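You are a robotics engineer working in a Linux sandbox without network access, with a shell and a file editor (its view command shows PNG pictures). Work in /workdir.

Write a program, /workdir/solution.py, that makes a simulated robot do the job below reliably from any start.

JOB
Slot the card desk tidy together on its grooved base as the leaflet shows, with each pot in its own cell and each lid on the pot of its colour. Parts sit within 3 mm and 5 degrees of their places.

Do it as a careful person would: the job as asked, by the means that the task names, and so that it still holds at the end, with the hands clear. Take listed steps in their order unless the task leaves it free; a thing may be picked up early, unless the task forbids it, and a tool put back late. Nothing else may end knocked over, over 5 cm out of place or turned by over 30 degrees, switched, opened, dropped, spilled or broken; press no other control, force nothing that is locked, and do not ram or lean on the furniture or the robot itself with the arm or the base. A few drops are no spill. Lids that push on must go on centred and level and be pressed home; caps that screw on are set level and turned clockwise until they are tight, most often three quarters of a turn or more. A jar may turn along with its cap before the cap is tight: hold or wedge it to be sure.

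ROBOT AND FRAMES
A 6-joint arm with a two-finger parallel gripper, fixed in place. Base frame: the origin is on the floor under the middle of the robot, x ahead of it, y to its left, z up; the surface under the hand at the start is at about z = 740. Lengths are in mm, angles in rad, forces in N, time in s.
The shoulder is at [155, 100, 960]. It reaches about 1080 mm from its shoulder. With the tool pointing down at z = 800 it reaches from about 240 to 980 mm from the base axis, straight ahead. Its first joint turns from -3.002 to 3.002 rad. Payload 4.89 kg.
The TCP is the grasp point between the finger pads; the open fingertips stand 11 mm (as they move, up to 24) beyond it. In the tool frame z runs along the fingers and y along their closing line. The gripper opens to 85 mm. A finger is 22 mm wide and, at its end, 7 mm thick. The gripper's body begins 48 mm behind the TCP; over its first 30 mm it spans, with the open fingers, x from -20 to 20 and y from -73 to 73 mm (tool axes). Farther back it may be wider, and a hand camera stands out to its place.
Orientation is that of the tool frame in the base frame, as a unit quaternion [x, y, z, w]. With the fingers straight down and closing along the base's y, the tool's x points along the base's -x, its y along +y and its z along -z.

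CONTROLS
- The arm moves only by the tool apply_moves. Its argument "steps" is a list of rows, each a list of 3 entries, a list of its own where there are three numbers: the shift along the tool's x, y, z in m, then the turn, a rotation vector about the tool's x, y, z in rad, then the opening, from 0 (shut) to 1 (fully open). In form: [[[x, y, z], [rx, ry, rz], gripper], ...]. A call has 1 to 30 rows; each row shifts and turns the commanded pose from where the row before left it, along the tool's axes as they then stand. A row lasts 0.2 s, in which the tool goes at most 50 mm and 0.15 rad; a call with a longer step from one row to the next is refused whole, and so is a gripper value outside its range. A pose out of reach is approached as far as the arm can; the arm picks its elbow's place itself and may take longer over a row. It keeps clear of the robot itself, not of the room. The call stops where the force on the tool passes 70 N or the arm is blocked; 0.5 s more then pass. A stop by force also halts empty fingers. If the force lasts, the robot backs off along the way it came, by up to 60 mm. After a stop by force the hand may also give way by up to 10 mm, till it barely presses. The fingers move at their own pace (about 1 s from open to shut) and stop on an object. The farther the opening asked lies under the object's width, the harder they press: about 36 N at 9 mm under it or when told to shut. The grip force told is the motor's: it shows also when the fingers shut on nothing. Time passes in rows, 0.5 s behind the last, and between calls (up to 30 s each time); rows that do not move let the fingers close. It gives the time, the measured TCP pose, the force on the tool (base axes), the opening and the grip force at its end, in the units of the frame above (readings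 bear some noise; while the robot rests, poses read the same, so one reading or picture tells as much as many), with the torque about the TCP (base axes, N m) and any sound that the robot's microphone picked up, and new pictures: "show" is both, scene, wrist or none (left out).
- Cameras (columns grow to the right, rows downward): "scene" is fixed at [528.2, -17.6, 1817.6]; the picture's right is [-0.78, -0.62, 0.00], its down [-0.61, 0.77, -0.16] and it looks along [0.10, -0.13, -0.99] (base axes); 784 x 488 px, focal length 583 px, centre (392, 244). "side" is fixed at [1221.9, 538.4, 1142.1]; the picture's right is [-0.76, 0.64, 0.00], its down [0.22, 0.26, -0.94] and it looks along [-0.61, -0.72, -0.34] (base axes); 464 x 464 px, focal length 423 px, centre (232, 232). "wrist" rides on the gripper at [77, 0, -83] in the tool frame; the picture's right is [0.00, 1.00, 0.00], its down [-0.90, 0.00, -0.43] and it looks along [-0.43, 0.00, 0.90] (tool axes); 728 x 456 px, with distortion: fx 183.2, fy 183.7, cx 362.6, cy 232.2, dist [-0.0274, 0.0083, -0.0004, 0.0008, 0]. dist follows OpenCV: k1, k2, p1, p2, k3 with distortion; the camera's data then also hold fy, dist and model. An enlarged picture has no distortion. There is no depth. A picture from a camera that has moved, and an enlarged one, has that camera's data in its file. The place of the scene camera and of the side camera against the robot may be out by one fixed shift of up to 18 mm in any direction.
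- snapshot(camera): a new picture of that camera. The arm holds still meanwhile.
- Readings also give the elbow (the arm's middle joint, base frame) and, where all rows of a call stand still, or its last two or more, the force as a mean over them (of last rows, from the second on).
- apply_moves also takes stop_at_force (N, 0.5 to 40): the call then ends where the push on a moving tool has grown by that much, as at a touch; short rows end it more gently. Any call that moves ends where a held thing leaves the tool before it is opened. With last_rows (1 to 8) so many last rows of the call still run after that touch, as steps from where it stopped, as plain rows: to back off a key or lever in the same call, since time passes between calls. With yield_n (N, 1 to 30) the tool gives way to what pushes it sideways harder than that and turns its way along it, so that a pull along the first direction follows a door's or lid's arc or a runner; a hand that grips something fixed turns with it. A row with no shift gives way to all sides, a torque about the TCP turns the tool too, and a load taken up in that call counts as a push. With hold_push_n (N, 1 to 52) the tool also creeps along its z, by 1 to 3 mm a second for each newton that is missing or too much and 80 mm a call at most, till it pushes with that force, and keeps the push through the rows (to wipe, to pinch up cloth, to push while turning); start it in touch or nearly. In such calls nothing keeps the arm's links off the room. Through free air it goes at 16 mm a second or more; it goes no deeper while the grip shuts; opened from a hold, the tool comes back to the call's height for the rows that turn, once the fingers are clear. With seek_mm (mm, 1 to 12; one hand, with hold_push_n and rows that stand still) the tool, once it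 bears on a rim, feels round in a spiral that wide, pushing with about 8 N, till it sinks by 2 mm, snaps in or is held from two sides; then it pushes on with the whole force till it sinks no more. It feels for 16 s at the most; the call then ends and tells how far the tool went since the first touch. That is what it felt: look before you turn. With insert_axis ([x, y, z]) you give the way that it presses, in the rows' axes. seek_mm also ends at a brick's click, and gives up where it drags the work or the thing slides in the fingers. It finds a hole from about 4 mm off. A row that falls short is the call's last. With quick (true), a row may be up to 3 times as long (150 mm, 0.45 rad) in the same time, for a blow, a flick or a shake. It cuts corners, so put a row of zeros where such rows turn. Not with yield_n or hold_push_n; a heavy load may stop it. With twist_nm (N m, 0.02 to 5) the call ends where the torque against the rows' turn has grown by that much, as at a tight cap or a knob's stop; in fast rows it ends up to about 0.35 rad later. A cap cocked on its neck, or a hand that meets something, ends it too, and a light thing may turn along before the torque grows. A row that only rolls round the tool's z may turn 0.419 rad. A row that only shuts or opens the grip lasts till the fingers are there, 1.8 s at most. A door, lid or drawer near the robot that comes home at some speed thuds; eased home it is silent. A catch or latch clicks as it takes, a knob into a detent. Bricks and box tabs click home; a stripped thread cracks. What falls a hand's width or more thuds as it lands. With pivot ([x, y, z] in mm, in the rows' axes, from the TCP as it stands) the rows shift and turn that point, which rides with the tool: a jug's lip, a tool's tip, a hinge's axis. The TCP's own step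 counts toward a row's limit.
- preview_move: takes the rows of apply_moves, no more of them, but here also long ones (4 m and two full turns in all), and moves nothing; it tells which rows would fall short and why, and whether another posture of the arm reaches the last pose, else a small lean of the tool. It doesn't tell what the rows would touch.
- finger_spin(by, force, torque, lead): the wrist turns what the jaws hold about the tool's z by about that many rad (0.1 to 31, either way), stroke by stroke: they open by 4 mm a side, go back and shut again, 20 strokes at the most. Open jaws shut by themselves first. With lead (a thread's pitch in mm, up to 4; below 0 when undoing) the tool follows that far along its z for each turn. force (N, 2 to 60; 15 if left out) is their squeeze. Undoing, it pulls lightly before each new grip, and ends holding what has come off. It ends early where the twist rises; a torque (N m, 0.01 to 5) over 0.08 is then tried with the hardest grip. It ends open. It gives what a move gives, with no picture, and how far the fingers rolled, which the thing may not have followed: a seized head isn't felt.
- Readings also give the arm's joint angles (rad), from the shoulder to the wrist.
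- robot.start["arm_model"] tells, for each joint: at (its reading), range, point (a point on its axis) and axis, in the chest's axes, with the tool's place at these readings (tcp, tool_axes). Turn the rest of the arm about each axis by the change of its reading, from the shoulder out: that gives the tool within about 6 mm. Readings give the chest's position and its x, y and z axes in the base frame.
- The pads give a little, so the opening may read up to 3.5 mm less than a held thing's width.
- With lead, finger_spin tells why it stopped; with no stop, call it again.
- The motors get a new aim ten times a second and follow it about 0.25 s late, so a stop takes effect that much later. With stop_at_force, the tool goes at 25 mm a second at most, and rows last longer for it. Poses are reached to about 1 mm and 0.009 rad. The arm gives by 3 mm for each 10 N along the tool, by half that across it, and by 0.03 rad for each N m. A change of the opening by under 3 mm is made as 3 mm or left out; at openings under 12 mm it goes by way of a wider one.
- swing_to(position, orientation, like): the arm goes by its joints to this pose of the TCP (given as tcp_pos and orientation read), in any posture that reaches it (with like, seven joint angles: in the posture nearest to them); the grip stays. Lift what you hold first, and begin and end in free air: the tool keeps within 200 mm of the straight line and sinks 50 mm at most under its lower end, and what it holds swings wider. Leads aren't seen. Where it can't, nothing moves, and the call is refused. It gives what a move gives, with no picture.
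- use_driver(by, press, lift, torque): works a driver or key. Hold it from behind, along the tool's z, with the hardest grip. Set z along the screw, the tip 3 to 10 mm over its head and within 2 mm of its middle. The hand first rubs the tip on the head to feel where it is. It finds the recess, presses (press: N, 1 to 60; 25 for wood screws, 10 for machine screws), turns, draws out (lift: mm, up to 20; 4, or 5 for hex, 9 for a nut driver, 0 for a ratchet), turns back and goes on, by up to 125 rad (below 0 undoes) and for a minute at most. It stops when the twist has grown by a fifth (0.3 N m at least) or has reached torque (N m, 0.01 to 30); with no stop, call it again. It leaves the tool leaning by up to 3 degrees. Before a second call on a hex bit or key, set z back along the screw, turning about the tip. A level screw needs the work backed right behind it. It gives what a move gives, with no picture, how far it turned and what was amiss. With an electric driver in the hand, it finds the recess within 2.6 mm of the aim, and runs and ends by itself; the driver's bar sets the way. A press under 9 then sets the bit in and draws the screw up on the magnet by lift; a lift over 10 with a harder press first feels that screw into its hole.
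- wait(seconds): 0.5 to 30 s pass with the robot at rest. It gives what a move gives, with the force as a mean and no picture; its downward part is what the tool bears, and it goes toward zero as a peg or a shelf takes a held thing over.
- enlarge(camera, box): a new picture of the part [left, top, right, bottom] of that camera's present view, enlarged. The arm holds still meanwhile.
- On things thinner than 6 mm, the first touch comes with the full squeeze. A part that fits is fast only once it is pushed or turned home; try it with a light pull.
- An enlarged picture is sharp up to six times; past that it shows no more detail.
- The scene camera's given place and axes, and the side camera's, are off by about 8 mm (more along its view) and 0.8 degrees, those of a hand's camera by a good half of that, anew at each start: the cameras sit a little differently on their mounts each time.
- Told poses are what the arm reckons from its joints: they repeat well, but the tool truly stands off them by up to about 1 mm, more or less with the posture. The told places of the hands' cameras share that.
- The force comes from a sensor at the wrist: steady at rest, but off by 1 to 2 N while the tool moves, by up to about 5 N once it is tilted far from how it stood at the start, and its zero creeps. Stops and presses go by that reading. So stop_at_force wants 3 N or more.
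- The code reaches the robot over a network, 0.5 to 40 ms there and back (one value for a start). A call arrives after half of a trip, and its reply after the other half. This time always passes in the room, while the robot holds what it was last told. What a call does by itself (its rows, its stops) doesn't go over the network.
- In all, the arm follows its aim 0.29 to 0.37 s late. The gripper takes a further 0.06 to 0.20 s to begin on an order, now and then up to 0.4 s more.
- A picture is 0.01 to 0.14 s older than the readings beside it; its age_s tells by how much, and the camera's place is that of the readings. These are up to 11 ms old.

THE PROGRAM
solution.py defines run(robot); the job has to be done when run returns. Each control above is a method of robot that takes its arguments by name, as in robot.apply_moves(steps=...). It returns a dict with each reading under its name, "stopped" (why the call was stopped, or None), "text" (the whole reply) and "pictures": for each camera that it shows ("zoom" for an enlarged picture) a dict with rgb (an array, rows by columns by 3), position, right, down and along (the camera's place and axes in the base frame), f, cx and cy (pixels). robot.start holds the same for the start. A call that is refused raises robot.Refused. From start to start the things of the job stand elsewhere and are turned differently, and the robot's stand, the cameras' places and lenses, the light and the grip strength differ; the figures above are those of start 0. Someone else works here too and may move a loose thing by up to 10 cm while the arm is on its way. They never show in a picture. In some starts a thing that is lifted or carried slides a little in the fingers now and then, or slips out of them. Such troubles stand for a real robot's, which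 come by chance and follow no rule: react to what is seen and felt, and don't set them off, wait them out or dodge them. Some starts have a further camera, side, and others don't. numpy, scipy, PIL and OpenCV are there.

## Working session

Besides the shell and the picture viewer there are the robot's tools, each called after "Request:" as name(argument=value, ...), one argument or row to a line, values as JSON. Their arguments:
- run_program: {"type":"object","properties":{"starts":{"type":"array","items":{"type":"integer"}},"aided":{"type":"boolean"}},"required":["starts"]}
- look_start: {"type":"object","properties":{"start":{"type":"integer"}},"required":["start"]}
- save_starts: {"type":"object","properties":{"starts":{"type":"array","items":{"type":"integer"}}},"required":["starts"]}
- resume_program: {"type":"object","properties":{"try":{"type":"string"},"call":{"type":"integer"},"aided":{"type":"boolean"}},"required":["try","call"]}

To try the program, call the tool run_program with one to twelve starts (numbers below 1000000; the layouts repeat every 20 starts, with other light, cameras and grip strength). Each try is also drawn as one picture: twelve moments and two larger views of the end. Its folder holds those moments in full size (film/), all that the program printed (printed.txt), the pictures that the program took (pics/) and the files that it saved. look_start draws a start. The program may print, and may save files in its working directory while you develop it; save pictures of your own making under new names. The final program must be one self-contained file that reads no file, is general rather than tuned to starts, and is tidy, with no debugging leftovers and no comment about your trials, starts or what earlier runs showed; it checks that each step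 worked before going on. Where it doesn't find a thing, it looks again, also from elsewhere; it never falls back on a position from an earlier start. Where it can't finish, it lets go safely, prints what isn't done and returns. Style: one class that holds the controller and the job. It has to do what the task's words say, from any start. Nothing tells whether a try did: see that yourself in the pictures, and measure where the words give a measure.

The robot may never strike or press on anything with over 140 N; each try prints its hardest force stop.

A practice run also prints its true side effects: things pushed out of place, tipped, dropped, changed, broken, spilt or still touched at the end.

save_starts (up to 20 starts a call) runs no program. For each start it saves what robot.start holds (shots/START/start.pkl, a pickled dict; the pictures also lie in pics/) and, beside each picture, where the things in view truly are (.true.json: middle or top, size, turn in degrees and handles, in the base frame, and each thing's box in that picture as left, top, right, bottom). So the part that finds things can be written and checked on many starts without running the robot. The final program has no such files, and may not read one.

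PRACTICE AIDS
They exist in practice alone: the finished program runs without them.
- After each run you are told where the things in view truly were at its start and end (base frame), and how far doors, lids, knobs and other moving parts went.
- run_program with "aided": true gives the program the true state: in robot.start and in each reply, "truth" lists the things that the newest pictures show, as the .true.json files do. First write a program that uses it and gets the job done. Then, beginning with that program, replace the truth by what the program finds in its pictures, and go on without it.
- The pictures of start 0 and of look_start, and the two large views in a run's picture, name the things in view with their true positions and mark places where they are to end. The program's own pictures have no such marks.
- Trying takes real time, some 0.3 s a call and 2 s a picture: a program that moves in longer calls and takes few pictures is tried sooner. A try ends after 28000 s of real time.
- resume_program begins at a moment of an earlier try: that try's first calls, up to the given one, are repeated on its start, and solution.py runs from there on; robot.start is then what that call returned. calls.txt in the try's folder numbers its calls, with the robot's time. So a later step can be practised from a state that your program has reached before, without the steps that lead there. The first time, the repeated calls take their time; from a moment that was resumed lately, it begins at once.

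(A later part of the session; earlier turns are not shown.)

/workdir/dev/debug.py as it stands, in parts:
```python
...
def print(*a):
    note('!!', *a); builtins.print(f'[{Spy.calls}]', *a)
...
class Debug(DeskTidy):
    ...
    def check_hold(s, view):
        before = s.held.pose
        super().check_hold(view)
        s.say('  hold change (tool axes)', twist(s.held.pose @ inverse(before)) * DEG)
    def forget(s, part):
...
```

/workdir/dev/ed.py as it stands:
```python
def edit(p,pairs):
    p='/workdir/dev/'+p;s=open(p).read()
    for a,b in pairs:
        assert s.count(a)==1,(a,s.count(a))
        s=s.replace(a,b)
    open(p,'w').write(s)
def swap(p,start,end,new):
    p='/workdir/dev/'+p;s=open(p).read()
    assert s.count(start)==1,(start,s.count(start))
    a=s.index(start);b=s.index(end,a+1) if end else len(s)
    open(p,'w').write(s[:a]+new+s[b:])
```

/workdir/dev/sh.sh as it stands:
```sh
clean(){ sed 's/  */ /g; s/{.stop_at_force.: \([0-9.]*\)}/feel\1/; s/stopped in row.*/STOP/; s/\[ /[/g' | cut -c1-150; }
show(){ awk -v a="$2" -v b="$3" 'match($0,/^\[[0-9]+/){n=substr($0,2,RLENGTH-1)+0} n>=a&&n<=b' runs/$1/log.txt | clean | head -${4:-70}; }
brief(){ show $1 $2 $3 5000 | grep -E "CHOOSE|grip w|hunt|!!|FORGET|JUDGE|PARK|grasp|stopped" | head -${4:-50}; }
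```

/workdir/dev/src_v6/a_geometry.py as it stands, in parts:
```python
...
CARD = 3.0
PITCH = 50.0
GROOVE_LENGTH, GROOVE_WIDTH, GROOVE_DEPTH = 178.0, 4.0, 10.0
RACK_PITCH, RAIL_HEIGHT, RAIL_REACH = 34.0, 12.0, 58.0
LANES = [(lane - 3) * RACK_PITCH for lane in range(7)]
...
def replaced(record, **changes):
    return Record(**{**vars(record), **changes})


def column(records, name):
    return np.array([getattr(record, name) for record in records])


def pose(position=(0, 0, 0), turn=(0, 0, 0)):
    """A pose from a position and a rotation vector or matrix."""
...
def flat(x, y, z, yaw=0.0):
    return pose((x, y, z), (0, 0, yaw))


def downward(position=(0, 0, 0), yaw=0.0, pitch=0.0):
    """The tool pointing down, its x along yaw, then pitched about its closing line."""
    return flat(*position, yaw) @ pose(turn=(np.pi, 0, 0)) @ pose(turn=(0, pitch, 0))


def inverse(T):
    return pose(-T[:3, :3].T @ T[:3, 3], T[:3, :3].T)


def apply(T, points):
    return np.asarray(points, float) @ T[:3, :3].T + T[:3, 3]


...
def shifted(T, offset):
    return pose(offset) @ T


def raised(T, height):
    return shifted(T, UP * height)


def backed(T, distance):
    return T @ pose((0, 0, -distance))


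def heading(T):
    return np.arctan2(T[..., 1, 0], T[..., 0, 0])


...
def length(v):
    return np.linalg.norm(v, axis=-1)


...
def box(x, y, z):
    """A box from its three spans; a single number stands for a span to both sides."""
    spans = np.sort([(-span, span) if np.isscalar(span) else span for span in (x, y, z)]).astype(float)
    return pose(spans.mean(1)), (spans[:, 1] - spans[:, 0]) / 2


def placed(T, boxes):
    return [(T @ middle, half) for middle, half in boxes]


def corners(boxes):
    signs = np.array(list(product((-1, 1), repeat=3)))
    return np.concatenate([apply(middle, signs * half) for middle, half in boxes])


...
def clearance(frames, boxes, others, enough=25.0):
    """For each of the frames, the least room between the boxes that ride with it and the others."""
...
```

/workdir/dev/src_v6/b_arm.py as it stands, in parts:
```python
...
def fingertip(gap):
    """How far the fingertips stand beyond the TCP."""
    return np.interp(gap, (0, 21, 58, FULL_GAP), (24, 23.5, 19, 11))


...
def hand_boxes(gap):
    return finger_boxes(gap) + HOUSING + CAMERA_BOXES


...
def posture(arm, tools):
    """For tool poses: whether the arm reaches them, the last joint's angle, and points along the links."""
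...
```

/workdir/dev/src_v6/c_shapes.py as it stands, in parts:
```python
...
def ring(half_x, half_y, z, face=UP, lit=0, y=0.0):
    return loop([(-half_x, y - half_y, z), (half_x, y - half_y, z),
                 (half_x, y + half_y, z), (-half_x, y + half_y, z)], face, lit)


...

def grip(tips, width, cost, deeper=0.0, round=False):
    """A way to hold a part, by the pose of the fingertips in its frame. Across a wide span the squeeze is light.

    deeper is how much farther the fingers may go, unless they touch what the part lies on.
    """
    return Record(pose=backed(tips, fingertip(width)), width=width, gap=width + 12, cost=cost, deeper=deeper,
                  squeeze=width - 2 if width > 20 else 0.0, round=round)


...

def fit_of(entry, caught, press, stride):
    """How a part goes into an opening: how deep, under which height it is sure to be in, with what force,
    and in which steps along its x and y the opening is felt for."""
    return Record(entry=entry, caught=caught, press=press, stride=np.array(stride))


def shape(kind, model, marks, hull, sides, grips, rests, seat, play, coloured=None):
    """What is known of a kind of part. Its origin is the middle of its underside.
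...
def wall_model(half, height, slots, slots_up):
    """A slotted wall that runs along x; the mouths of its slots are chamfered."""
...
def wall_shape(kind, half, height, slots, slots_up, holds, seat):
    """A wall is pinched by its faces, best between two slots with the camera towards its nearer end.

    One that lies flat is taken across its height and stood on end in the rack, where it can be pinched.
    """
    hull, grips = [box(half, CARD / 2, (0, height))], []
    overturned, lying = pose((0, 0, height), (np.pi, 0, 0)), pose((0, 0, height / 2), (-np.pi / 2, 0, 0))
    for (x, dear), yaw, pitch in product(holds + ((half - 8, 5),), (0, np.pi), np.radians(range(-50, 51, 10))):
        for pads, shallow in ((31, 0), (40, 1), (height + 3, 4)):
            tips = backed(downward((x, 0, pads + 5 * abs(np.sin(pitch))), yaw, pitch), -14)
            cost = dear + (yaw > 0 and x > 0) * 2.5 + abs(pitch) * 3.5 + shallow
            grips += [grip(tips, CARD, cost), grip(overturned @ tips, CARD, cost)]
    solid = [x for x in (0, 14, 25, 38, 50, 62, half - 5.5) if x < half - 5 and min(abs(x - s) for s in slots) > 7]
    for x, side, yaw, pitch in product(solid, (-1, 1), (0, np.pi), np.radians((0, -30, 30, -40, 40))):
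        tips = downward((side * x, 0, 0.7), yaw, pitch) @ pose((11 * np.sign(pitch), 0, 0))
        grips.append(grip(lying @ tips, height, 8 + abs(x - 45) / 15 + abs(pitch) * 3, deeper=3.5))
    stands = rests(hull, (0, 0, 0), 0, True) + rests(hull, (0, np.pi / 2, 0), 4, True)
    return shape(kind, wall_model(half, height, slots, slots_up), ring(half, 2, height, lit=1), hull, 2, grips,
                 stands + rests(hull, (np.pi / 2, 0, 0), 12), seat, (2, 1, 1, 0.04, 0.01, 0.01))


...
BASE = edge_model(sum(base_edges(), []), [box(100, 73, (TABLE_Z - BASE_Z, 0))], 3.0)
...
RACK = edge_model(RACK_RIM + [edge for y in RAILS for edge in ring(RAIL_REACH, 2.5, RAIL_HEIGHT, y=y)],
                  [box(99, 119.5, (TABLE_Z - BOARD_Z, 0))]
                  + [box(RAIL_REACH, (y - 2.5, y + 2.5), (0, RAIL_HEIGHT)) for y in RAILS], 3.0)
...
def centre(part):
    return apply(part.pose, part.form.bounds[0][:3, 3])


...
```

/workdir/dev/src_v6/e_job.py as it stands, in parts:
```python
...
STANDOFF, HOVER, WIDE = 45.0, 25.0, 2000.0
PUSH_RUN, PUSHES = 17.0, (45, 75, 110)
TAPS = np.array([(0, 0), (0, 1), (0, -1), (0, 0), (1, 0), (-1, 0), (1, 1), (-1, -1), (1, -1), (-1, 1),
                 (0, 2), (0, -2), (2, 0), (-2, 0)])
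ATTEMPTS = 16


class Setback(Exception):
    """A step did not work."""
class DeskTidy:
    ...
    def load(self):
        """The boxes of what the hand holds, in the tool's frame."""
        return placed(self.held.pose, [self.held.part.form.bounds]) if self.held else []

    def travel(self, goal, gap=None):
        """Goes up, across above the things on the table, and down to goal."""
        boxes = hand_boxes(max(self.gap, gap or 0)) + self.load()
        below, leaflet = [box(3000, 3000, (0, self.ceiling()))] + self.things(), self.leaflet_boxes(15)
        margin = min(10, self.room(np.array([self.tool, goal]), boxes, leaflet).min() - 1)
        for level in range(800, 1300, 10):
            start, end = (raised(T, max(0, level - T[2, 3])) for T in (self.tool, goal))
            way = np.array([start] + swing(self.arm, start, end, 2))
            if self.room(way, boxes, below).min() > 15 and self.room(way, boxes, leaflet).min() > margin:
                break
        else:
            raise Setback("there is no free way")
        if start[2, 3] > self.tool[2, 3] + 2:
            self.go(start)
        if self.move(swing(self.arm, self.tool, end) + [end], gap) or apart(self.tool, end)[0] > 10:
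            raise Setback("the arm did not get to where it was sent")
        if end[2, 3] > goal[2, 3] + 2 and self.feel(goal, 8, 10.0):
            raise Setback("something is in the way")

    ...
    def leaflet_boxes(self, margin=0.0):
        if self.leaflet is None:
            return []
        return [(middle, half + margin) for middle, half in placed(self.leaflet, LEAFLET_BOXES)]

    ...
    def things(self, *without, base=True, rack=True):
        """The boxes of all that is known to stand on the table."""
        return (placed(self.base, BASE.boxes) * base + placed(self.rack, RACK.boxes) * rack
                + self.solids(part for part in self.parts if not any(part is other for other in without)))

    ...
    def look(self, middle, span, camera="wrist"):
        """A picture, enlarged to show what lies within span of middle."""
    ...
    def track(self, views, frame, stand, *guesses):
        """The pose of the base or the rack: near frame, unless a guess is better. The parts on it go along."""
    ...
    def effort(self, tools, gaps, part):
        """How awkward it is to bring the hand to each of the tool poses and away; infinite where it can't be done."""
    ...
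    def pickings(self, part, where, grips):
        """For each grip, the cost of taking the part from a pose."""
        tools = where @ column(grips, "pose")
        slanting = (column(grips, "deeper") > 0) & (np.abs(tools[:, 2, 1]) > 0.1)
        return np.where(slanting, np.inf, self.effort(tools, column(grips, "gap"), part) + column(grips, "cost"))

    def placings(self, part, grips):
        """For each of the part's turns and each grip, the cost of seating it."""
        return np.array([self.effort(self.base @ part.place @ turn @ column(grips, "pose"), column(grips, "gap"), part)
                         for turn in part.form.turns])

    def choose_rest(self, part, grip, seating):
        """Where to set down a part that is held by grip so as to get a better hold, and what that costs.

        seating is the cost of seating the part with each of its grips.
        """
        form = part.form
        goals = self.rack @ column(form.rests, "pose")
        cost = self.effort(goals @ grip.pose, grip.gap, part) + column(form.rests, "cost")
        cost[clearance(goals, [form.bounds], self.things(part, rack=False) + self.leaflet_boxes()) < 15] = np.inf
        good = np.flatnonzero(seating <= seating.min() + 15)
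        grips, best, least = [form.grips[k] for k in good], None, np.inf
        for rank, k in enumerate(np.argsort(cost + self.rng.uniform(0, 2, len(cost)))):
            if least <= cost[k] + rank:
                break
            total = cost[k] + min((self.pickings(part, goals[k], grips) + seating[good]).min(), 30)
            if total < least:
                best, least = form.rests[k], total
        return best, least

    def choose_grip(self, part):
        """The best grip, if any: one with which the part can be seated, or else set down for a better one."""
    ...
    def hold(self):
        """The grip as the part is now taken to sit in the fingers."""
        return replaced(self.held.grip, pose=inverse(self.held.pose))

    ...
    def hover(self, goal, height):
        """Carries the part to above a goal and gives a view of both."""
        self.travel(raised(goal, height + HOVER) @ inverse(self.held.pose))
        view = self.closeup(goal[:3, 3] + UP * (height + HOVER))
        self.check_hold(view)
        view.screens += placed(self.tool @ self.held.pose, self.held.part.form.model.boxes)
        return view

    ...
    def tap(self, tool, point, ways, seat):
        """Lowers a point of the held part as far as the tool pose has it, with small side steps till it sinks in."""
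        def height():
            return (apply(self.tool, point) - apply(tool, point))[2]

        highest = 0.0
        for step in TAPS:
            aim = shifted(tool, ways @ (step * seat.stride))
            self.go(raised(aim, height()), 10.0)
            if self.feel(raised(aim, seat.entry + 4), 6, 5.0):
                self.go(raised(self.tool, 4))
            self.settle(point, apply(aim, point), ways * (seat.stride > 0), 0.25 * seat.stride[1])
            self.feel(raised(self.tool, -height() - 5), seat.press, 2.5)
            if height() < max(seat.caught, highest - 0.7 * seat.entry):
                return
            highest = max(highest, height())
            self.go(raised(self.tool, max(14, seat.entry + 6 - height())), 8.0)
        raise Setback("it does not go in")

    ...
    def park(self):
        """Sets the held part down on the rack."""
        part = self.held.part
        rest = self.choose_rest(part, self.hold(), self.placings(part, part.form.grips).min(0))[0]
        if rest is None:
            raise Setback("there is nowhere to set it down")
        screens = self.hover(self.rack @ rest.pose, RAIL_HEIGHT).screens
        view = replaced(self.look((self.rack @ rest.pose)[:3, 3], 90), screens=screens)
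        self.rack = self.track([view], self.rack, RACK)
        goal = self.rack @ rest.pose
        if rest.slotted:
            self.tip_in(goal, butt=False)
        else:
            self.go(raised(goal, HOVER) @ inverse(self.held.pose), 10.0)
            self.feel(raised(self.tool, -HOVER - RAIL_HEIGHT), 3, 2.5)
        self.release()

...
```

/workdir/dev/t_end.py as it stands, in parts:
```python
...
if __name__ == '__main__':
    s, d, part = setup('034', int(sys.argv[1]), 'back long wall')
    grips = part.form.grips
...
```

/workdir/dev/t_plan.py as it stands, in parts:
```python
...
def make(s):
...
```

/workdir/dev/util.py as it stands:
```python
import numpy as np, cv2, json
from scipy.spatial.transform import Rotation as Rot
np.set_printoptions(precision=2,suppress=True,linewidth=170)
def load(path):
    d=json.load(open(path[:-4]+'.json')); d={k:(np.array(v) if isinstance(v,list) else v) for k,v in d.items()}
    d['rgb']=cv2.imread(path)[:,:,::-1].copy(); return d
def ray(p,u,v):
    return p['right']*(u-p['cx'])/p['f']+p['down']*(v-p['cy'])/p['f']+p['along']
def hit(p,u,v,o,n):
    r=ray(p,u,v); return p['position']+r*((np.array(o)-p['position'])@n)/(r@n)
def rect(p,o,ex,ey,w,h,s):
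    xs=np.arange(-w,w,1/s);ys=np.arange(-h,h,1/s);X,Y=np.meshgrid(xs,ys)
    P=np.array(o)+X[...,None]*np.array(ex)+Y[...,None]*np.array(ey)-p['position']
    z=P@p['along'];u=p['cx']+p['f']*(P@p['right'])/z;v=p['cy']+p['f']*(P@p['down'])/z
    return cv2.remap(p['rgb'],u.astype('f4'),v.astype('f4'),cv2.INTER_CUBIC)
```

```bash
cd /workdir; . dev/sh.sh; show 034_start7 56 530 5000 | grep -E "CHOOSE|PUSH|grip w|!!|PARK|grasp|hold change" | sed 's/back long wall//; s/(tool axes)//' | cut -c1-125 | head -40; show 034_start7 420 523 500 | grep feel4 | head -16
```

```text
!! : it slipped out of the fingers
[66 t122 c30] CHOOSE  at [731.92 -194.84 756. ] up [-0. 0.86 -0.51] yaw 49
[66 t122 c33] PUSH from (part axes) [79.24 -16.81 -35.84] z [758. 740.] shift in base axes [0.14 53. -18. ]
!! : it offers no hold where it lay
[90 t184 c51] CHOOSE  at [744.1 -208.94 752.32] up [-0.04 0.96 -0.26] yaw 41
[90 t184 c55] PUSH from (part axes) [-104.87 -3.26 -22.51] z [758. 758.] shift in base axes [-52.38 8.06 0. ]
!! : it offers no hold where it lay
[123 t268 c74] CHOOSE  at [778.34 -186.33 751.45] up [-0.05 0.98 -0.21] yaw 38
[123 t268 c78] PUSH from (part axes) [-104.93 -1.8 -23. ] z [758. 758.] shift in base axes [-52. 10.24 0. ]
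!! : it offers no hold where it lay
[141 t319 c96] CHOOSE  at [780.1 -185.12 751.72] up [-0.05 0.98 -0.21] yaw 38
[141 t319 c100] PUSH from (part axes) [-104.91 -2.15 -22.93] z [758. 758.] shift in base axes [-51.96 10.43 0. ]
!! : it offers no hold where it lay
[164 t378 c119] CHOOSE  at [795.67 -177.34 741.8 ] up [-0. 1. -0.01] yaw 37
[164 t378 c125] grip w 52.0 [38.34 23.29 26. ] z [-0.5 -0.87 -0. ] x [-0.87 0.5 -0. ] tilt 30
[173 t420 c125] grasp [0.44 -0.06 0.43 -0.16 0.11 0.05] gap 52.0 17.0 F [-0.7, -0.3, 1.3]
[174 t421 c125] PARK
[178 t436 c130] hold change  [-0.15 -0.43 0.06 0.2 -0.57 -0.18]
!! : it needs another hold
[256 t531 c145] CHOOSE  at [898.3 1.49 837.28] up [1. 0.09 -0. ] yaw -48
[256 t531 c148] grip w 3.0 [54.96 0. 42.1 ] z [-0.5 -0. -0.87] x [0.87 -0. -0.5 ] tilt 60
!! : it is no longer where it was
[280 t590 c166] CHOOSE  at [811.33 -66.99 781.48] up [-0.07 0. -1. ] yaw 43
[280 t590 c172] grip w 3.0 [-54.96 0. 9.9 ] z [0.5 -0. 0.87] x [-0.87 -0. 0.5 ] tilt 26
[286 t621 c172] grasp [0.2 -0.13 -0.24 0.22 0.07 0.04] gap 2.9 18.1 F [0.2, 1.5, 0.4]
[287 t623 c172] PARK
[291 t638 c176] hold change  [-0.01 -0.47 -0.01 0.19 -0. 0.03]
!! : it needs another hold
[320 t683 c193] CHOOSE  at [912.82 24.36 837.2 ] up [-1. -0. -0.] yaw -110
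[320 t683 c200] grip w 3.0 [-56.38 0. 1.18] z [0.64 -0. 0.77] x [-0.77 -0. 0.64] tilt 50
[325 t716 c201] grasp [-0.54 0.23 0.44 0.01 0.25 0.12] gap 3.2 18.3 F [0.8, 1.9, -1.3]
[326 t717 c201] PARK
[330 t727 c204] hold change  [0.01 -0.59 0. 0.17 -0. -0.07]
!! : it needs another hold
[417 t834 c220] CHOOSE  at [893.09 7.21 837.19] up [-1. -0. -0.] yaw -117
[417 t834 c227] grip w 3.0 [-54.96 0. 0.9 ] z [0.5 -0. 0.87] x [-0.87 -0. 0.5 ] tilt 60
[422 t867 c227] grasp [-0.1 0.23 -0.15 0.2 0.36 -0.04] gap 2.9 18.0 F [1.1, 2.0, -1.6]
[423 t868 c227] PARK
[427 t878 c230] hold change  [-0.03 -0.54 -0.01 0.22 -0. 0.3 ]
!! : it does not go in
[435 t886 c230] feel4.0 in goal [-12.27 0.54 -9.4 0.04 -6.18 0.04] F [1.4, 2.2, -1.3] gap 2.9 STOP
[442 t894 c230] feel4.0 in goal [-12.16 0.55 -8.57 0.02 -6.09 0.07] F [1.3, 2.2, -1.5] gap 2.9 STOP
[447 t900 c230] feel4.0 in goal [-12.21 0. -9.69 0.14 -5.57 -0.38] F [1.6, 2.9, -1.3] gap 2.9 STOP
[456 t911 c230] feel4.0 in goal [-12.07 -0.68 -9.7 0.04 -6.18 0.04] F [1.5, 2.7, -1.1] gap 2.9 STOP
[463 t919 c230] feel4.0 in goal [-11.86 0.12 -10.03 0.02 -6.09 0.07] F [1.0, 2.7, -1.3] gap 2.9 STOP
[471 t928 c230] feel4.0 in goal [-12.14 0.52 -9.14 -0.04 -5.88 -0.46] F [1.6, 2.3, -1.0] gap 2.9 STOP
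[476 t934 c230] feel4.0 in goal [-12.15 0.47 -10.14 0.11 -5.99 0. ] F [1.1, 2.7, -1.2] gap 2.9 STOP
[485 t944 c231] feel4.0 in goal [-12.14 -1.37 -9.18 -0.35 -5.87 0.08] F [1.9, 3.1, -1.7] gap 2.9 STOP
[490 t950 c231] feel4.0 in goal [-12.24 -1.07 -9.23 0.09 -5.9 0.04] F [1.3, 2.1, -1.1] gap 2.9 STOP
[499 t960 c231] feel4.0 in goal [-12.16 0.47 -8.63 0.02 -6.09 0.07] F [1.4, 3.4, -1.1] gap 2.9 STOP
[504 t966 c231] feel4.0 in goal [-12.35 1.45 -9.13 -0.05 -5.92 0.08] F [2.0, 2.8, -0.9] gap 2.9 STOP
[508 t971 c231] feel4.0 in goal [-11.98 -1.57 -8.92 0.08 -6.29 -0.11] F [2.0, 2.7, -0.9] gap 2.9 STOP
[513 t976 c231] feel4.0 in goal [-12.13 -0.39 -9.19 -0.46 -5.76 0.06] F [1.7, 2.5, -1.2] gap 2.9 STOP
[522 t986 c231] feel4.0 in goal [-12.07 -0.2 -8.63 -0.08 -6.21 -0.04] F [1.6, 2.9, -1.0] gap 2.9 STOP
```

```bash
cd /workdir; . dev/sh.sh; show 034_start4 161 165 12; show 034_start4 315 319 12;  show 034_start7 256 259 12; sed -n 1,30p dev/show.py
```

```text
[161 t352 c109] TRUTH [('long card wall', [530.0, 724.0, 837.0], 90)]
[161 t352 c109] CHOOSE back long wall at [529.72 723.62 837.04] up [-1. 0.03 0. ] yaw 176
[161 t352 c116] grip w 3.0 [-54.96 0. 0.9 ] z [0.5 -0. 0.87] x [-0.87 -0. 0.5 ] tilt 60
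 fit#203 measure pic [164] sup 0.55/123 [2.57 -1.56 -0.77 0.73 -0.42 -1.05]
 fit#204 measure pic [164] sup 0.54/130 [3.77 -1.66 -0.07 0.67 -0.34 -1.1 ]
!! back long wall: it is no longer where it was
 fit#205 track pic [168] sup 0.88/623 [0.46 -0.23 0. -0. -0. 0.06]
 fit#206 track pic [168] sup 0.88/623 [-1.54 -0.23 0. -0. -0. 0.06]
 fit#207 track pic [168] sup 0.82/402 [-0.1 -0.12 0. -0. -0. -0. ]
[315 t675 c208] TRUTH [('long card wall', [534.0, 697.0, 837.0], 90)]
[315 t675 c208] CHOOSE back long wall at [533.52 696.7 836.53] up [-1. 0.09 0. ] yaw 179
[315 t675 c216] grip w 3.0 [-54.96 0. 0.9 ] z [0.5 -0. 0.87] x [-0.87 -0. 0.5 ] tilt 60
 fit#349 measure pic [318] sup 0.45/124 [2.1 -1.75 -0.72 0.34 -0.37 -1.08]
 fit#350 measure pic [318] sup 0.54/136 [-3.83 -1.81 2.29 -0.16 0.9 -1.28]
!! back long wall: it is no longer where it was
 fit#351 track pic [322] sup 0.89/636 [0.37 0.14 0.02 -0. -0. -0.01]
 fit#352 track pic [322] sup 0.87/636 [0.35 0.14 0.01 -0. -0. -0.02]
 fit#353 track pic [322] sup 0.83/448 [-0.18 -0.01 0. 0. -0. 0.02]
[256 t531 c145] TRUTH [('long card wall', [898.0, 2.0, 837.0], 90)]
[256 t531 c145] CHOOSE back long wall at [898.3 1.49 837.28] up [1. 0.09 -0. ] yaw -48
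[256 t531 c148] grip w 3.0 [54.96 0. 42.1 ] z [-0.5 -0. -0.87] x [0.87 -0. -0.5 ] tilt 60
 fit#279 measure pic [258] sup 0.36/115 [3.49 -2.68 -1.12 0.64 0.99 0.13]
 fit#280 measure pic [258] sup 0.41/110 [-8.41 -3.74 0.2 -0.49 -0.56 0.25]
!! back long wall: it is no longer where it was
[258 t550 c148] REVIEW
 fit#281 track pic [260] sup 0.94/618 [0.31 0.09 0.03 -0. 0. 0.02]
 fit#282 track pic [260] sup 0.94/618 [0.32 0.09 0.02 -0. 0. 0.02]
 fit#283 track pic [260] sup 0.93/618 [0. -0. 0. -0. 0. -0.]
 fit#284 track pic [262, 264, 266, 268] sup 0.95/2326 [-0.46 0.13 0.12 -0. 0. -0. ]
 fit#285 track pic [262, 264, 266, 268] sup 0.95/2326 [-0. 0. 0.01 -0. 0. -0. ]
"""show.py RUN cols scale item...   item = fit number, or pN for the picture of call N"""
import sys,glob,pickle;sys.path[:0]=['/workdir/dev/src','/workdir/dev']
from e_job import *
from util import load
DEG=np.array([1,1,1,57.3,57.3,57.3])
class Run:
    def __init__(s,n):
        n,_,k=str(n).partition('_');s.dir=glob.glob(f'/workdir/runs/{int(n):03d}_start{k or "*"}')[0]
        try: s.d=pickle.load(open(s.dir+'/log.pkl','rb'));s.log=s.d['log']
        except FileNotFoundError: s.d=None
        calls=[int(l.split()[0]) for l in open(s.dir+'/calls.txt') if 'enlarge' in l]
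        files=sorted(glob.glob(s.dir+'/pics/*zoom.png'),key=lambda f:int(f.split('/')[-1].split('_')[0]))
        s.files=dict(zip(calls[::-1],files[::-1]))
    def view(s,n):
        v=make_view(load(s.files[n]));v.n=n
        if s.d and 'views' in s.d and n in s.d['views']: v.pose,v.gains,v.screens=s.d['views'][n]
        elif s.d:
            cam='scene' if v.told[2,3]>1400 else 'wrist';v.pose=v.told@s.d['mounts'][cam];v.gains=s.d['gains'][cam]
        return v
    def entry(s,k):
        e=Record(**s.log[k]);e.model=Record(**e.model);vs=[]
        for n,T,g,sc in e.views:
            v=s.view(n);v.pose,v.gains,v.screens=T,g,sc;vs.append(v)
        e.views=vs;return e
def image(v): return np.clip(255*(v.image/255)**0.75,0,255).astype('u1').copy()
def draw(im,v,model,T,others=(),col=(0,255,0)):
    ch=visible_edges(v,model,T,others,5000)
    for p in project(v,apply(T,model.points[ch])): cv2.circle(im,(int(p[0]*16),int(p[1]*16)),16,col,-1,cv2.LINE_AA,4)
    return im
def sheet(ims,cols,sc,out='/workdir/pics/a.png'):
```

```bash
cd /workdir/dev; python3 show.py 34_4 2 0.6 203 349; cp ../pics/a.png ../pics/b.png; python3 show.py 34_7 2 0.6 279 p260; python3 -c "
import cv2,numpy as np
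a,b=cv2.imread('../pics/b.png'),cv2.imread('../pics/a.png');cv2.imwrite('../pics/a.png',np.vstack([a,b]))"
```

```text
(no output)
```

View /workdir/pics/a.png

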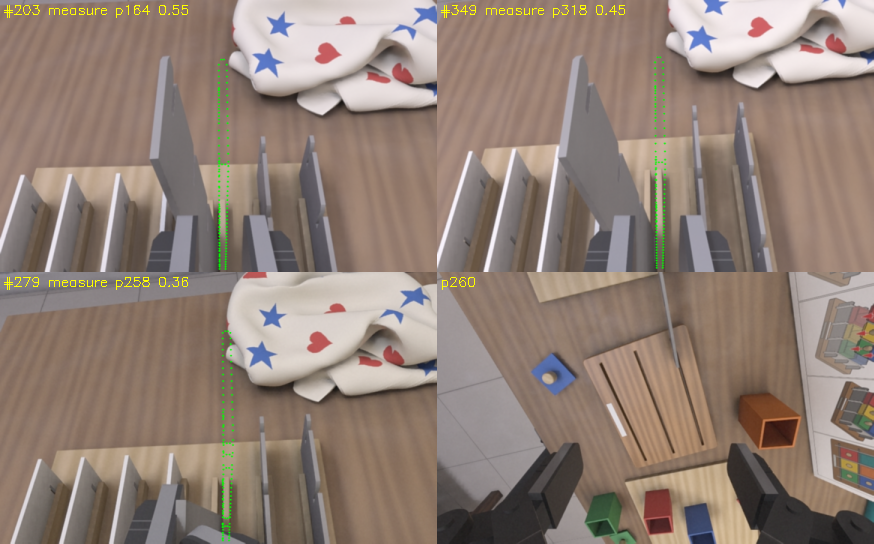

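```bash
cd /workdir; cat > /tmp/p4.py <<'EOF'
import sys; sys.path.insert(0, '/workdir/dev')
from ed import *
edit('src/e_job.py', [
('''TAPS = np.array([(0, 0), (0, 1), (0, -1), (0, 0), (1, 0), (-1, 0), (1, 1), (-1, -1), (1, -1), (-1, 1),
                 (0, 2), (0, -2), (2, 0), (-2, 0)])
''', ''),
('''        boxes = hand_boxes(max(self.gap, gap or 0)) + self.load()
''', '''        narrow, wide = sorted((self.gap, self.gap if gap is None else gap))
        boxes = hand_boxes(wide) + [box(11, wide / 2 + 7, (fingertip(narrow), -27))] + self.load()
'''),
('''        for step in TAPS:
            aim = shifted(tool, ways @ (step * seat.stride))
''', '''        for step in TAPS if seat.stride.all() else SLIT_TAPS:
            aim = shifted(tool, ways @ (step * seat.stride))
'''),
('''        tools = where @ column(grips, "pose")
        slanting = (column(grips, "deeper") > 0) & (np.abs(tools[:, 2, 1]) > 0.1)
        return np.where(slanting, np.inf, self.effort(tools, column(grips, "gap"), part) + column(grips, "cost"))
''', '''        tools, gaps = where @ column(grips, "pose"), column(grips, "gap")
        cost = self.effort(tools, gaps, part) + column(grips, "cost")
        cost[(column(grips, "deeper") > 0) & (np.abs(tools[:, 2, 1]) > 0.1)] = np.inf
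        for gap, up in product(np.unique(gaps), (30, 60, 90)):
            left = np.flatnonzero(np.isfinite(cost) & (gaps == gap))
            way_down = raised(backed(tools[left], STANDOFF), up)
            cost[left[clearance(way_down, hand_boxes(gap), placed(where, part.form.model.boxes)) < 3.5]] = np.inf
        return cost
'''),
('''        """For each grip, the cost of taking the part from a pose."""
''', '''        """For each grip, the cost of taking the part from a pose. Edges are gripped only where they lie level."""
''')])
edit('src/c_shapes.py', [
('''def fit_of(entry, caught, press, stride):''', '''TAPS = np.array([(0, 0), (0, 1), (0, -1), (0, 0), (1, 0), (-1, 0), (1, 1), (-1, -1), (1, -1), (-1, 1),
                 (0, 2), (0, -2), (2, 0), (-2, 0)])
SLIT_TAPS = np.array([(0, y) for y in (0, 1, -1, 0, 2, -2, 1, -1, 3, -3, 4, -4, 5, -5, 2.5, -2.5, 3.5, -3.5)])


def fit_of(entry, caught, press, stride):'''),
('''    One that lies flat is taken across its height and stood on end in the rack, where it can be pinched.
''', '''    One that lies flat is taken across its height and stood on end in the rack, where it can be pinched,
    if need be first by its upper end to turn it round.
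'''),
('''    solid = [x for''', '''    grips += [grip(downward((half - 32, 0, height / 2), yaw, pitch), CARD, 1.0)
              for yaw, pitch in product((0, np.pi), np.radians((-90, 90)))]
    solid = [x for''')])
EOF
python3 /tmp/p4.py; cat >> dev/t_end.py <<'EOF'
    for e in [e for e in d['log'] if e['caller'] == 'search' and abs(e['pose'][2, 0]) > 0.9][1::2][:3]:
        part.pose = e['pose']; t = time.time(); s.setbacks = 5
        g = s.choose_grip(part); print('grip', g.pose[:3, 3], g.pose[:3, 2], round(time.time() - t, 1))
        r, c = s.choose_rest(part, g, seating); print('  rest', r.pose[:3, 3], 'slots', r.pose[:3, 2], 'cost', round(c, 1))
EOF
sed -i "s/^    print('seatable'.*//" dev/t_end.py; python3 dev/t_end.py 4; python3 dev/t_end.py 7
```

```text
rack axes [-1.86 37.66 88.04] slots towards [-1.   -0.01  0.  ] takeable 107 min 2.8 direct 0 inf [57.61  0.   41.21] [-0.77 -0.   -0.64] inf 0.7
rack axes [-1.57 26.87 87.8 ] slots towards [-1. -0.  0.] takeable 74 min 1.0 direct 0 inf [57.61  0.   41.21] [-0.77 -0.   -0.64] inf 0.7
rack axes [ 1.35 34.13 88.15] slots towards [-1. -0.  0.] takeable 107 min 2.8 direct 0 inf [57.61  0.   41.21] [-0.77 -0.   -0.64] inf 0.7
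rack axes [24.69 41.47 87.74] slots towards [-1.   -0.01  0.  ] takeable 91 min 2.8 direct 0 inf [57.61  0.   41.21] [-0.77 -0.   -0.64] inf 0.7
rack axes [25.06 41.45 87.5 ] slots towards [-1. -0.  0.] takeable 91 min 2.8 direct 0 inf [57.61  0.   41.21] [-0.77 -0.   -0.64] inf 0.7
rack axes [24.27 26.24 87.87] slots towards [-1.   -0.01  0.  ] takeable 74 min 1.0 direct 0 inf [57.61  0.   41.21] [-0.77 -0.   -0.64] inf 0.7
grip [-56.38   0.     1.18] [ 0.64 -0.    0.77] 5.3
  rest [26. 34. 88.] slots [-1.  0.  0.] cost 35.3
grip [-79.93   0.    26.  ] [ 1. -0. -0.] 2.8
  rest [-1. 34. 88.] slots [1. 0. 0.] cost 11.6
grip [-56.38   0.    10.18] [ 0.64 -0.    0.77] 5.5
  rest [51. 34. 88.] slots [-1.  0.  0.] cost 36.3
rack axes [ 0.54 41.16 88.28] slots towards [ 1.  0. -0.] takeable 91 min 2.8 direct 56 3.1 [54.96  0.   42.1 ] [-0.5  -0.   -0.87] 2.8 0.3
rack axes [-25.59  33.97  88.2 ] slots towards [-1. -0. -0.] takeable 106 min 2.8 direct 0 inf [57.61  0.   41.21] [-0.77 -0.   -0.64] inf 0.7
rack axes [ 0.55 33.42 88.18] slots towards [-1. -0. -0.] takeable 108 min 1.0 direct 0 inf [57.61  0.   41.21] [-0.77 -0.   -0.64] inf 0.7
grip [54.96  0.   42.1 ] [-0.5  -0.   -0.87] 2.2
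  rest [25. 34.  0.] slots [0. 0. 1.] cost 6.7
grip [-54.96   0.     9.9 ] [ 0.5  -0.    0.87] 5.4
  rest [51. 34. 88.] slots [-1.  0.  0.] cost 36.9
grip [-79.93   0.    26.  ] [ 1. -0. -0.] 3.1
  rest [-26.  34.  88.] slots [1. 0. 0.] cost 9.5
```

```bash
cd /workdir; cat dev/t_plan.py | head -40
```

```text
import sys,time,pickle,json;sys.path.insert(0,'dev/src')
from e_job import *
np.set_printoptions(precision=1,suppress=True,linewidth=170)
C={**pickle.load(open('dev/coarse0.pkl','rb')),**pickle.load(open('dev/coarse20.pkl','rb'))}
def make(s):
    st=pickle.load(open(f'shots/{s}/start.pkl','rb'))
    j=DeskTidy(Record(start=st,Refused=ZeroDivisionError));b,r,l=C[s]
    t=json.load(open(f'shots/{s}/pics/000_scene.true.json'))['things']
    B=[x for x in t if x['name']=='grooved base'][0]
    off=pose(np.array(B['centre'][:2]+[0])-b.pose[:3,3]*[1,1,0])
    j.base,j.rack,j.leaflet=off@b.pose,off@r.pose,off@l.pose
    for y,form in zip(LANES,RACKED):
        next(p for p in j.parts if p.form is form and p.pose is None).pose=j.rack@flat(0,y,0)
    for x in t:
        for p in j.parts:
            if p.name==x['name'].replace('card ',''):
                p.pose=flat(*x['centre'],np.radians(x['yaw']))@inverse(p.form.bounds[0])
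    return j
if __name__=='__main__':
  for s in range(int(sys.argv[1]),int(sys.argv[2])):
    j=make(s);out=[];t0=time.time()
    for p in j.parts:
        if p.pose is not None:
            try:
                g=j.choose_grip(p);H=g.pose[None]
                out.append(f"{p.name[:5]}:{g.cost:.0f}/{j.effort(p.pose@H,g.gap,j.things())[0]:.0f}/{j.placings(p,H,g.gap).min():.0f}")
            except Setback as e: out.append(p.name+' NONE')
        p.pose=j.base@p.place;p.seated=True
    print(s,' '.join(out),round(time.time()-t0,1),flush=True)
```

```bash
cd /workdir; python3 - <<'EOF'
import sys; sys.path.insert(0, '/workdir/dev')
from ed import *
edit('src/c_shapes.py', [('''    grips += [grip(downward((half - 32, 0, height / 2), yaw, pitch), CARD, 1.0)
              for yaw, pitch in product((0, np.pi), np.radians((-90, 90)))]
''', '''    grips += [grip(downward((half - depth, 0, height / 2), yaw, pitch), CARD, depth / 40)
              for depth, yaw, pitch in product((32, 50), (0, np.pi), np.radians((-90, 90)))]
''')])
EOF
cat > dev/t_top.py <<'EOF'
import sys;sys.path[:0]=['/workdir/dev/src','/workdir/dev']
from t_plan import *
for s in range(int(sys.argv[1]), int(sys.argv[2])):
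    j = make(s); out = []
    for n in (0, 2, 3, 6):
        for p in j.parts[:n]: p.pose = j.base @ p.place; p.seated = True
        p = j.parts[n]; own = (inverse(j.rack) @ p.pose)[1, 3]; p.pose = None
        grips = p.form.grips; seating = j.placings(p, grips).min(0)
        top = np.array([abs(g.pose[0, 2]) > 0.99 and g.width == CARD for g in grips])
        txt = ''
        for yaw in (0, np.pi):
            marks = []
            for x in (-25, 25):
                T = j.rack @ flat(x, own, p.form.half[0], yaw) @ pose(turn=(0, np.pi / 2, 0)) @ inverse(p.form.bounds[0])
                t = j.pickings(p, T, grips)
                marks.append('D' if np.isfinite(t + seating).any() else 't' if np.isfinite(t[top]).any() else '-')
            txt += ''.join(marks) + '/'
        out.append(txt)
    print(s, out, 'rack r', round(length(j.rack[:2, 3] - j.arm.foot[:2])), flush=True)
EOF
(python3 dev/t_top.py 0 10 > /tmp/o1 & python3 dev/t_top.py 10 20 > /tmp/o2; wait); cat /tmp/o1 /tmp/o2
```

```text
0 ['DD/--/', 'DD/--/', 'DD/tt/', 'DD/--/'] rack r 907
1 ['DD/-t/', 'DD/--/', 'DD/tt/', 'DD/tt/'] rack r 824
2 ['DD/--/', 'DD/--/', 'DD/tt/', 'DD/-t/'] rack r 878
3 ['DD/tt/', 'DD/tt/', 'DD/tD/', 'DD/tt/'] rack r 763
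4 ['DD/-t/', 'DD/--/', 'DD/tt/', 'DD/tt/'] rack r 841
5 ['DD/--/', 'DD/--/', 'DD/tt/', 'DD/-t/'] rack r 883
6 ['DD/--/', 'DD/--/', 'DD/tt/', 'DD/--/'] rack r 906
7 ['DD/tt/', 'DD/--/', 'DD/tt/', 'DD/tt/'] rack r 815
8 ['DD/tt/', 'DD/--/', 'DD/tD/', 'DD/tt/'] rack r 796
9 ['DD/-t/', 'DD/--/', 'DD/tt/', 'DD/tt/'] rack r 842
10 ['DD/tt/', 'DD/-t/', 'DD/tt/', 'DD/tt/'] rack r 792
11 ['DD/-t/', 'DD/--/', 'DD/tt/', 'DD/tt/'] rack r 832
12 ['DD/--/', 'DD/--/', 'DD/tt/', 'DD/--/'] rack r 911
13 ['DD/tt/', 'DD/-t/', 'DD/tD/', 'DD/tt/'] rack r 777
14 ['DD/--/', 'DD/--/', 'DD/tt/', 'DD/--/'] rack r 914
15 ['DD/tt/', 'DD/-t/', 'DD/tt/', 'DD/tt/'] rack r 804
16 ['DD/tt/', 'DD/-t/', 'DD/tt/', 'DD/tt/'] rack r 811
17 ['DD/--/', 'DD/--/', 'DD/tt/', 'DD/-t/'] rack r 858
18 ['DD/-t/', 'DD/--/', 'DD/tt/', 'DD/-t/'] rack r 861
19 ['DD/-t/', 'DD/--/', 'DD/tt/', 'DD/tt/'] rack r 842
```

```bash
cd /workdir; cat > /tmp/p5.py <<'EOF'
import sys; sys.path.insert(0, '/workdir/dev')
from ed import *
swap('src/c_shapes.py', 'def grip(tips, width', 'TAPS = np.array([(0, 0)', '''def grip(tips, width, cost, deeper=0.0, round=False, detour=np.inf):
    """A way to hold a part, by the pose of the fingertips in its frame. Across a wide span the squeeze is light.

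    deeper is how much farther the fingers may go, unless they touch what the part lies on. detour is the
    cost of getting from this hold to one with which the part can be seated, where that is sure to work.
    """
    return Record(pose=backed(tips, fingertip(width)), width=width, gap=width + 12, cost=cost, deeper=deeper,
                  squeeze=width - 2 if width > 20 else 0.0, round=round, detour=detour)


ON_RAILS = Record(ys=np.array(LANES[1:]) - RACK_PITCH / 2, z=RAIL_HEIGHT, slotted=False, on_base=False)
IN_LANES = Record(ys=LANES, z=0.0, slotted=True, on_base=False)
IN_GROOVES = Record(ys=(-PITCH, 0, PITCH), z=-GROOVE_DEPTH, slotted=True, on_base=True)


def rests(hull, turn, cost, site=ON_RAILS):
    """Ways to set a part down for a new hold. The cost tells how far that leaves it from a good hold."""
    points = apply(pose(turn=turn), corners(hull))
    middle = (points.min(0) + points.max(0)) / 2
    stance = pose(-np.array([*middle[:2], points[:, 2].min()]), turn)
    return [Record(pose=flat(x, y, site.z, np.radians(yaw)) @ stance, cost=cost + abs(x) / 25, site=site)
            for y, yaw, x in product(site.ys, range(0, 360, 180 if site.slotted else 30), (0, -25, 25))]


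''')
edit('src/c_shapes.py', [('yaw, pitch), CARD, depth / 40)', 'yaw, pitch), CARD, depth / 40, detour=12.0)'),
('''    stands = rests(hull, (0, 0, 0), 0, True) + rests(hull, (0, np.pi / 2, 0), 4, True)
    return shape(kind, wall_model(half, height, slots, slots_up), ring(half, 2, height, lit=1), hull, 2, grips,
                 stands + rests(hull, (np.pi / 2, 0, 0), 12), seat, (2, 1, 1, 0.04, 0.01, 0.01))
''', '''    stands = rests(hull, (0, 0, 0), 0, IN_LANES) + rests(hull, (np.pi / 2, 0, 0), 12)
    stands += rests(hull, (0, np.pi / 2, 0), 4, IN_LANES) + rests(hull, (0, np.pi / 2, 0), 4, IN_GROOVES)
    return shape(kind, wall_model(half, height, slots, slots_up), ring(half, 2, height, lit=1), hull, 2, grips,
                 stands, seat, (2, 1, 1, 0.04, 0.01, 0.01))
'''), ("and stood on end in the rack, where it can be pinched,", "and stood on end in a slit, where it can be pinched,")])
edit('src/e_job.py', [
('''    def choose_rest(self, part, grip, seating):''', '''    def resting(self, rest):
        return (self.base if rest.site.on_base else self.rack) @ rest.pose

    def choose_rest(self, part, grip, seating):'''),
('''        form = part.form
        goals = self.rack @ column(form.rests, "pose")
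        cost = self.effort(goals @ grip.pose, grip.gap, part) + column(form.rests, "cost")
        cost[clearance(goals, [form.bounds], self.things(part, rack=False) + self.leaflet_boxes()) < 15] = np.inf
        good = np.flatnonzero(seating <= seating.min() + 15)
''', '''        form, others = part.form, self.things(part, base=False, rack=False) + self.leaflet_boxes()
        goals = np.array([self.resting(rest) for rest in form.rests])
        cost = self.effort(goals @ grip.pose, grip.gap, part) + column(form.rests, "cost")
        cost[clearance(goals, [form.bounds], others) < 15] = np.inf
        seating = np.minimum(seating, column(form.grips, "detour"))
        good = np.flatnonzero(seating <= seating.min() + 15)
'''),
('''        """Sets the held part down on the rack."""''', '''        """Sets the held part down where it can be taken anew."""'''),
('''        screens = self.hover(self.rack @ rest.pose, RAIL_HEIGHT).screens
        view = replaced(self.look((self.rack @ rest.pose)[:3, 3], 90), screens=screens)
        self.rack = self.track([view], self.rack, RACK)
        goal = self.rack @ rest.pose
        if rest.slotted:
''', '''        screens = self.hover(self.resting(rest), RAIL_HEIGHT).screens
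        view = replaced(self.look(self.resting(rest)[:3, 3], 90), screens=screens)
        if rest.site.on_base:
            self.base = self.track([view], self.base, BASE)
        else:
            self.rack = self.track([view], self.rack, RACK)
        goal = self.resting(rest)
        if rest.site.slotted:
''')])
EOF
python3 /tmp/p5.py; sed -i "s/print('  rest', r.pose\[:3, 3\]/print('  rest', r.site.on_base, r.pose[:3, 3]/" dev/t_end.py; python3 dev/t_end.py 4 | tail -6
cat > dev/t_chain.py <<'EOF'
"""Kinematic chains of regrasps from random fallen poses."""
import sys;sys.path[:0]=['/workdir/dev/src','/workdir/dev']
from t_plan import *
rng = np.random.default_rng(int(sys.argv[1]))
def chain(j, p):
    out = ''
    for j.setbacks in range(1, 8):
        g = j.choose_grip(p)
        if g is None: return out + 'N'
        out += 'e' if g.width > 20 else 't' if np.isfinite(g.detour) else 'p'
        p.pose = None
        if np.isfinite(j.placings(p, [g]).min()): return out + '!'
        r = j.choose_rest(p, g, j.placings(p, p.form.grips).min(0))[0]
        if r is None: return out + 'R'
        p.pose = j.resting(r); out += 'B' if r.site.on_base else 'L' if r.site.slotted else 'F'
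    return out + '...'
for s in range(int(sys.argv[1]), int(sys.argv[2])):
    out = []; t0 = time.time()
    for n in (0, 2, 3, 6):
        j = make(s)
        for p in j.parts[:n]: p.pose = j.base @ p.place; p.seated = True
        p = j.parts[n]; own = (inverse(j.rack) @ p.pose)[1, 3]
        if n in (0, 3):
            p.pose = j.rack @ flat(0, own, p.form.half[0], np.pi) @ pose(turn=(0, np.pi / 2, 0)) @ inverse(p.form.bounds[0])
            out.append(chain(j, p))
        for _ in range(200):
            p.pose = j.base @ flat(rng.uniform(-300, 100), rng.uniform(-150, 170), -16.5, rng.uniform(0, 6.3)) @ pose(turn=(np.pi / 2, 0, 0)) @ inverse(p.form.bounds[0])
            if clearance(p.pose[None], [p.form.bounds], j.things(p) + j.leaflet_boxes())[0] > 15: break
        out.append(chain(j, p))
    print(s, out, round(time.time() - t0), flush=True)
EOF
(timeout 560 python3 dev/t_chain.py 0 5 > /tmp/o1 & timeout 560 python3 dev/t_chain.py 12 17 > /tmp/o2; wait); cat /tmp/o1 /tmp/o2
```

```text
grip [-57.61   0.    10.79] [ 0.77 -0.    0.64] 4.9
  rest True [26. 50. 78.] slots [-1.  0.  0.] cost 10.1
grip [-79.93   0.    26.  ] [ 1. -0. -0.] 6.3
  rest True [ 26. -50.  78.] slots [-1.  0.  0.] cost 8.6
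grip [-56.38   0.    10.18] [ 0.64 -0.    0.77] 6.0
  rest True [26. 50. 78.] slots [-1.  0.  0.] cost 10.8
0 ['pBp!', 'N', 'N', 'tLp!', 'eLp!', 'eLp!'] 42
1 ['tBp!', 'eBp!', 'eBp!', 'tLp!', 'N', 'N'] 57
2 ['pBp!', 'eBp!', 'eBp!', 'tLp!', 'eFeLp!', 'N'] 55
3 ['tBp!', 'eBp!', 'eLp!', 'tLp!', 'eLp!', 'eLp!'] 97
4 ['pBp!', 'N', 'eBp!', 'tLp!', 'eLp!', 'eLp!'] 73
12 ['pBp!', 'eBp!', 'N', 'tLp!', 'eLp!', 'eLtLp!'] 52
13 ['tBp!', 'eBp!', 'N', 'tLp!', 'eLp!', 'eLp!'] 79
14 ['pBp!', 'N', 'N', 'tLp!', 'eLp!', 'N'] 27
15 ['tBp!', 'eBp!', 'eBp!', 'tLp!', 'eLtLp!', 'eLtLp!'] 108
16 ['tBp!', 'eLp!', 'eBp!', 'tLp!', 'eLtLp!', 'eLp!'] 97
```

```bash
cd /workdir; cat > dev/t_flat.py <<'EOF'
import sys;sys.path[:0]=['/workdir/dev/src','/workdir/dev']
from t_plan import *
rng = np.random.default_rng(int(sys.argv[1]))
for s in range(int(sys.argv[1]), int(sys.argv[2])):
    for n in (0, 2, 3, 6):
        j = make(s)
        for p in j.parts[:n]: p.pose = j.base @ p.place; p.seated = True
        p = j.parts[n]
        for k in range(3):
            for _ in range(200):
                p.pose = j.base @ flat(rng.uniform(-300, 100), rng.uniform(-150, 170), -16.5, rng.uniform(0, 6.3)) @ pose(turn=(np.pi / 2, 0, 0)) @ inverse(p.form.bounds[0])
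                if clearance(p.pose[None], [p.form.bounds], j.things(p) + j.leaflet_boxes())[0] > 15: break
            G = [g for g in p.form.grips if g.width > 20]; t = j.pickings(p, p.pose, G); tools = p.pose @ column(G, 'pose')
            tilt = np.degrees(np.arccos(-tools[:, 2, 2])).round()
            if not np.isfinite(t[tilt > 10]).any():
                up = tilt < 60
                reach = [int((posture(j.arm, raised(backed(tools, b), u)).reached & up).sum()) for b, u in ((0, 0), (45, 75), (0, 115))]
                lf = clearance(tools, hand_boxes(G[0].gap), j.leaflet_boxes()) > 1; th = clearance(tools, hand_boxes(G[0].gap), j.things(p)) > 1
                print(s, n, apply(inverse(j.base), centre(p))[:2].round(), 'yaw', round(np.degrees(heading(inverse(j.base) @ p.pose))), 'r', round(length(centre(p)[:2] - j.arm.foot[:2])), 'vertical ok', np.isfinite(t).sum(), 'of', up.sum(), 'reach', reach, 'leaflet ok', (lf & up).sum(), 'things ok', (th & up).sum(), 'to leaflet', clearance(p.pose[None], [p.form.bounds], j.leaflet_boxes(), 100.)[0].round(), flush=True)
EOF
(python3 dev/t_flat.py 0 5 > /tmp/o1 & python3 dev/t_flat.py 12 17 > /tmp/o2; wait); cat /tmp/o1 /tmp/o2
```

```text
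0 0 [-229.    4.] yaw 47 r 874 vertical ok 0 of 120 reach [104, 84, 94] leaflet ok 120 things ok 0 to leaflet 100.0
1 6 [-257.   37.] yaw 66 r 869 vertical ok 0 of 80 reach [64, 50, 54] leaflet ok 79 things ok 0 to leaflet 98.0
1 6 [  2. 119.] yaw -7 r 740 vertical ok 0 of 80 reach [78, 70, 76] leaflet ok 80 things ok 0 to leaflet 42.0
2 0 [-83.  49.] yaw 46 r 780 vertical ok 0 of 120 reach [120, 120, 120] leaflet ok 120 things ok 0 to leaflet 91.0
2 3 [-215.   50.] yaw -143 r 880 vertical ok 0 of 80 reach [56, 48, 50] leaflet ok 80 things ok 0 to leaflet 100.0
2 6 [98. 57.] yaw -105 r 668 vertical ok 0 of 80 reach [80, 80, 80] leaflet ok 80 things ok 0 to leaflet 100.0
2 6 [-16.  51.] yaw -114 r 734 vertical ok 2 of 80 reach [80, 80, 80] leaflet ok 80 things ok 2 to leaflet 100.0
3 0 [-287.   79.] yaw 37 r 849 vertical ok 0 of 120 reach [114, 98, 108] leaflet ok 119 things ok 0 to leaflet 64.0
3 2 [-90. -17.] yaw 157 r 640 vertical ok 0 of 120 reach [120, 118, 120] leaflet ok 120 things ok 0 to leaflet 100.0
3 3 [-283.   31.] yaw 26 r 816 vertical ok 0 of 80 reach [74, 64, 70] leaflet ok 80 things ok 0 to leaflet 100.0
3 6 [-252.   81.] yaw 147 r 825 vertical ok 0 of 80 reach [50, 48, 48] leaflet ok 80 things ok 0 to leaflet 100.0
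12 2 [-186.  100.] yaw 30 r 930 vertical ok 0 of 120 reach [0, 0, 0] leaflet ok 120 things ok 40 to leaflet 89.0
14 0 [-146.    6.] yaw -102 r 870 vertical ok 0 of 120 reach [74, 68, 68] leaflet ok 119 things ok 0 to leaflet 87.0
14 0 [-294.    5.] yaw 25 r 980 vertical ok 0 of 120 reach [12, 12, 6] leaflet ok 120 things ok 8 to leaflet 100.0
14 2 [ -4. 155.] yaw 131 r 896 vertical ok 0 of 120 reach [64, 62, 62] leaflet ok 67 things ok 35 to leaflet -4.0
14 2 [-13. -13.] yaw 120 r 766 vertical ok 0 of 120 reach [47, 41, 43] leaflet ok 120 things ok 0 to leaflet 100.0
14 3 [-25.  88.] yaw -102 r 853 vertical ok 2 of 80 reach [50, 48, 48] leaflet ok 73 things ok 2 to leaflet 55.0
14 3 [-55.  50.] yaw 21 r 841 vertical ok 0 of 80 reach [74, 60, 68] leaflet ok 80 things ok 0 to leaflet 100.0
14 3 [-161. -108.] yaw -122 r 805 vertical ok 0 of 80 reach [80, 80, 80] leaflet ok 80 things ok 0 to leaflet 100.0
14 6 [-4. 27.] yaw 42 r 792 vertical ok 0 of 80 reach [80, 80, 80] leaflet ok 80 things ok 0 to leaflet 100.0
15 2 [-199.    7.] yaw 42 r 758 vertical ok 0 of 120 reach [120, 120, 120] leaflet ok 120 things ok 0 to leaflet 100.0
16 2 [-261.  -18.] yaw 47 r 822 vertical ok 0 of 120 reach [120, 112, 118] leaflet ok 120 things ok 0 to leaflet 97.0
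```

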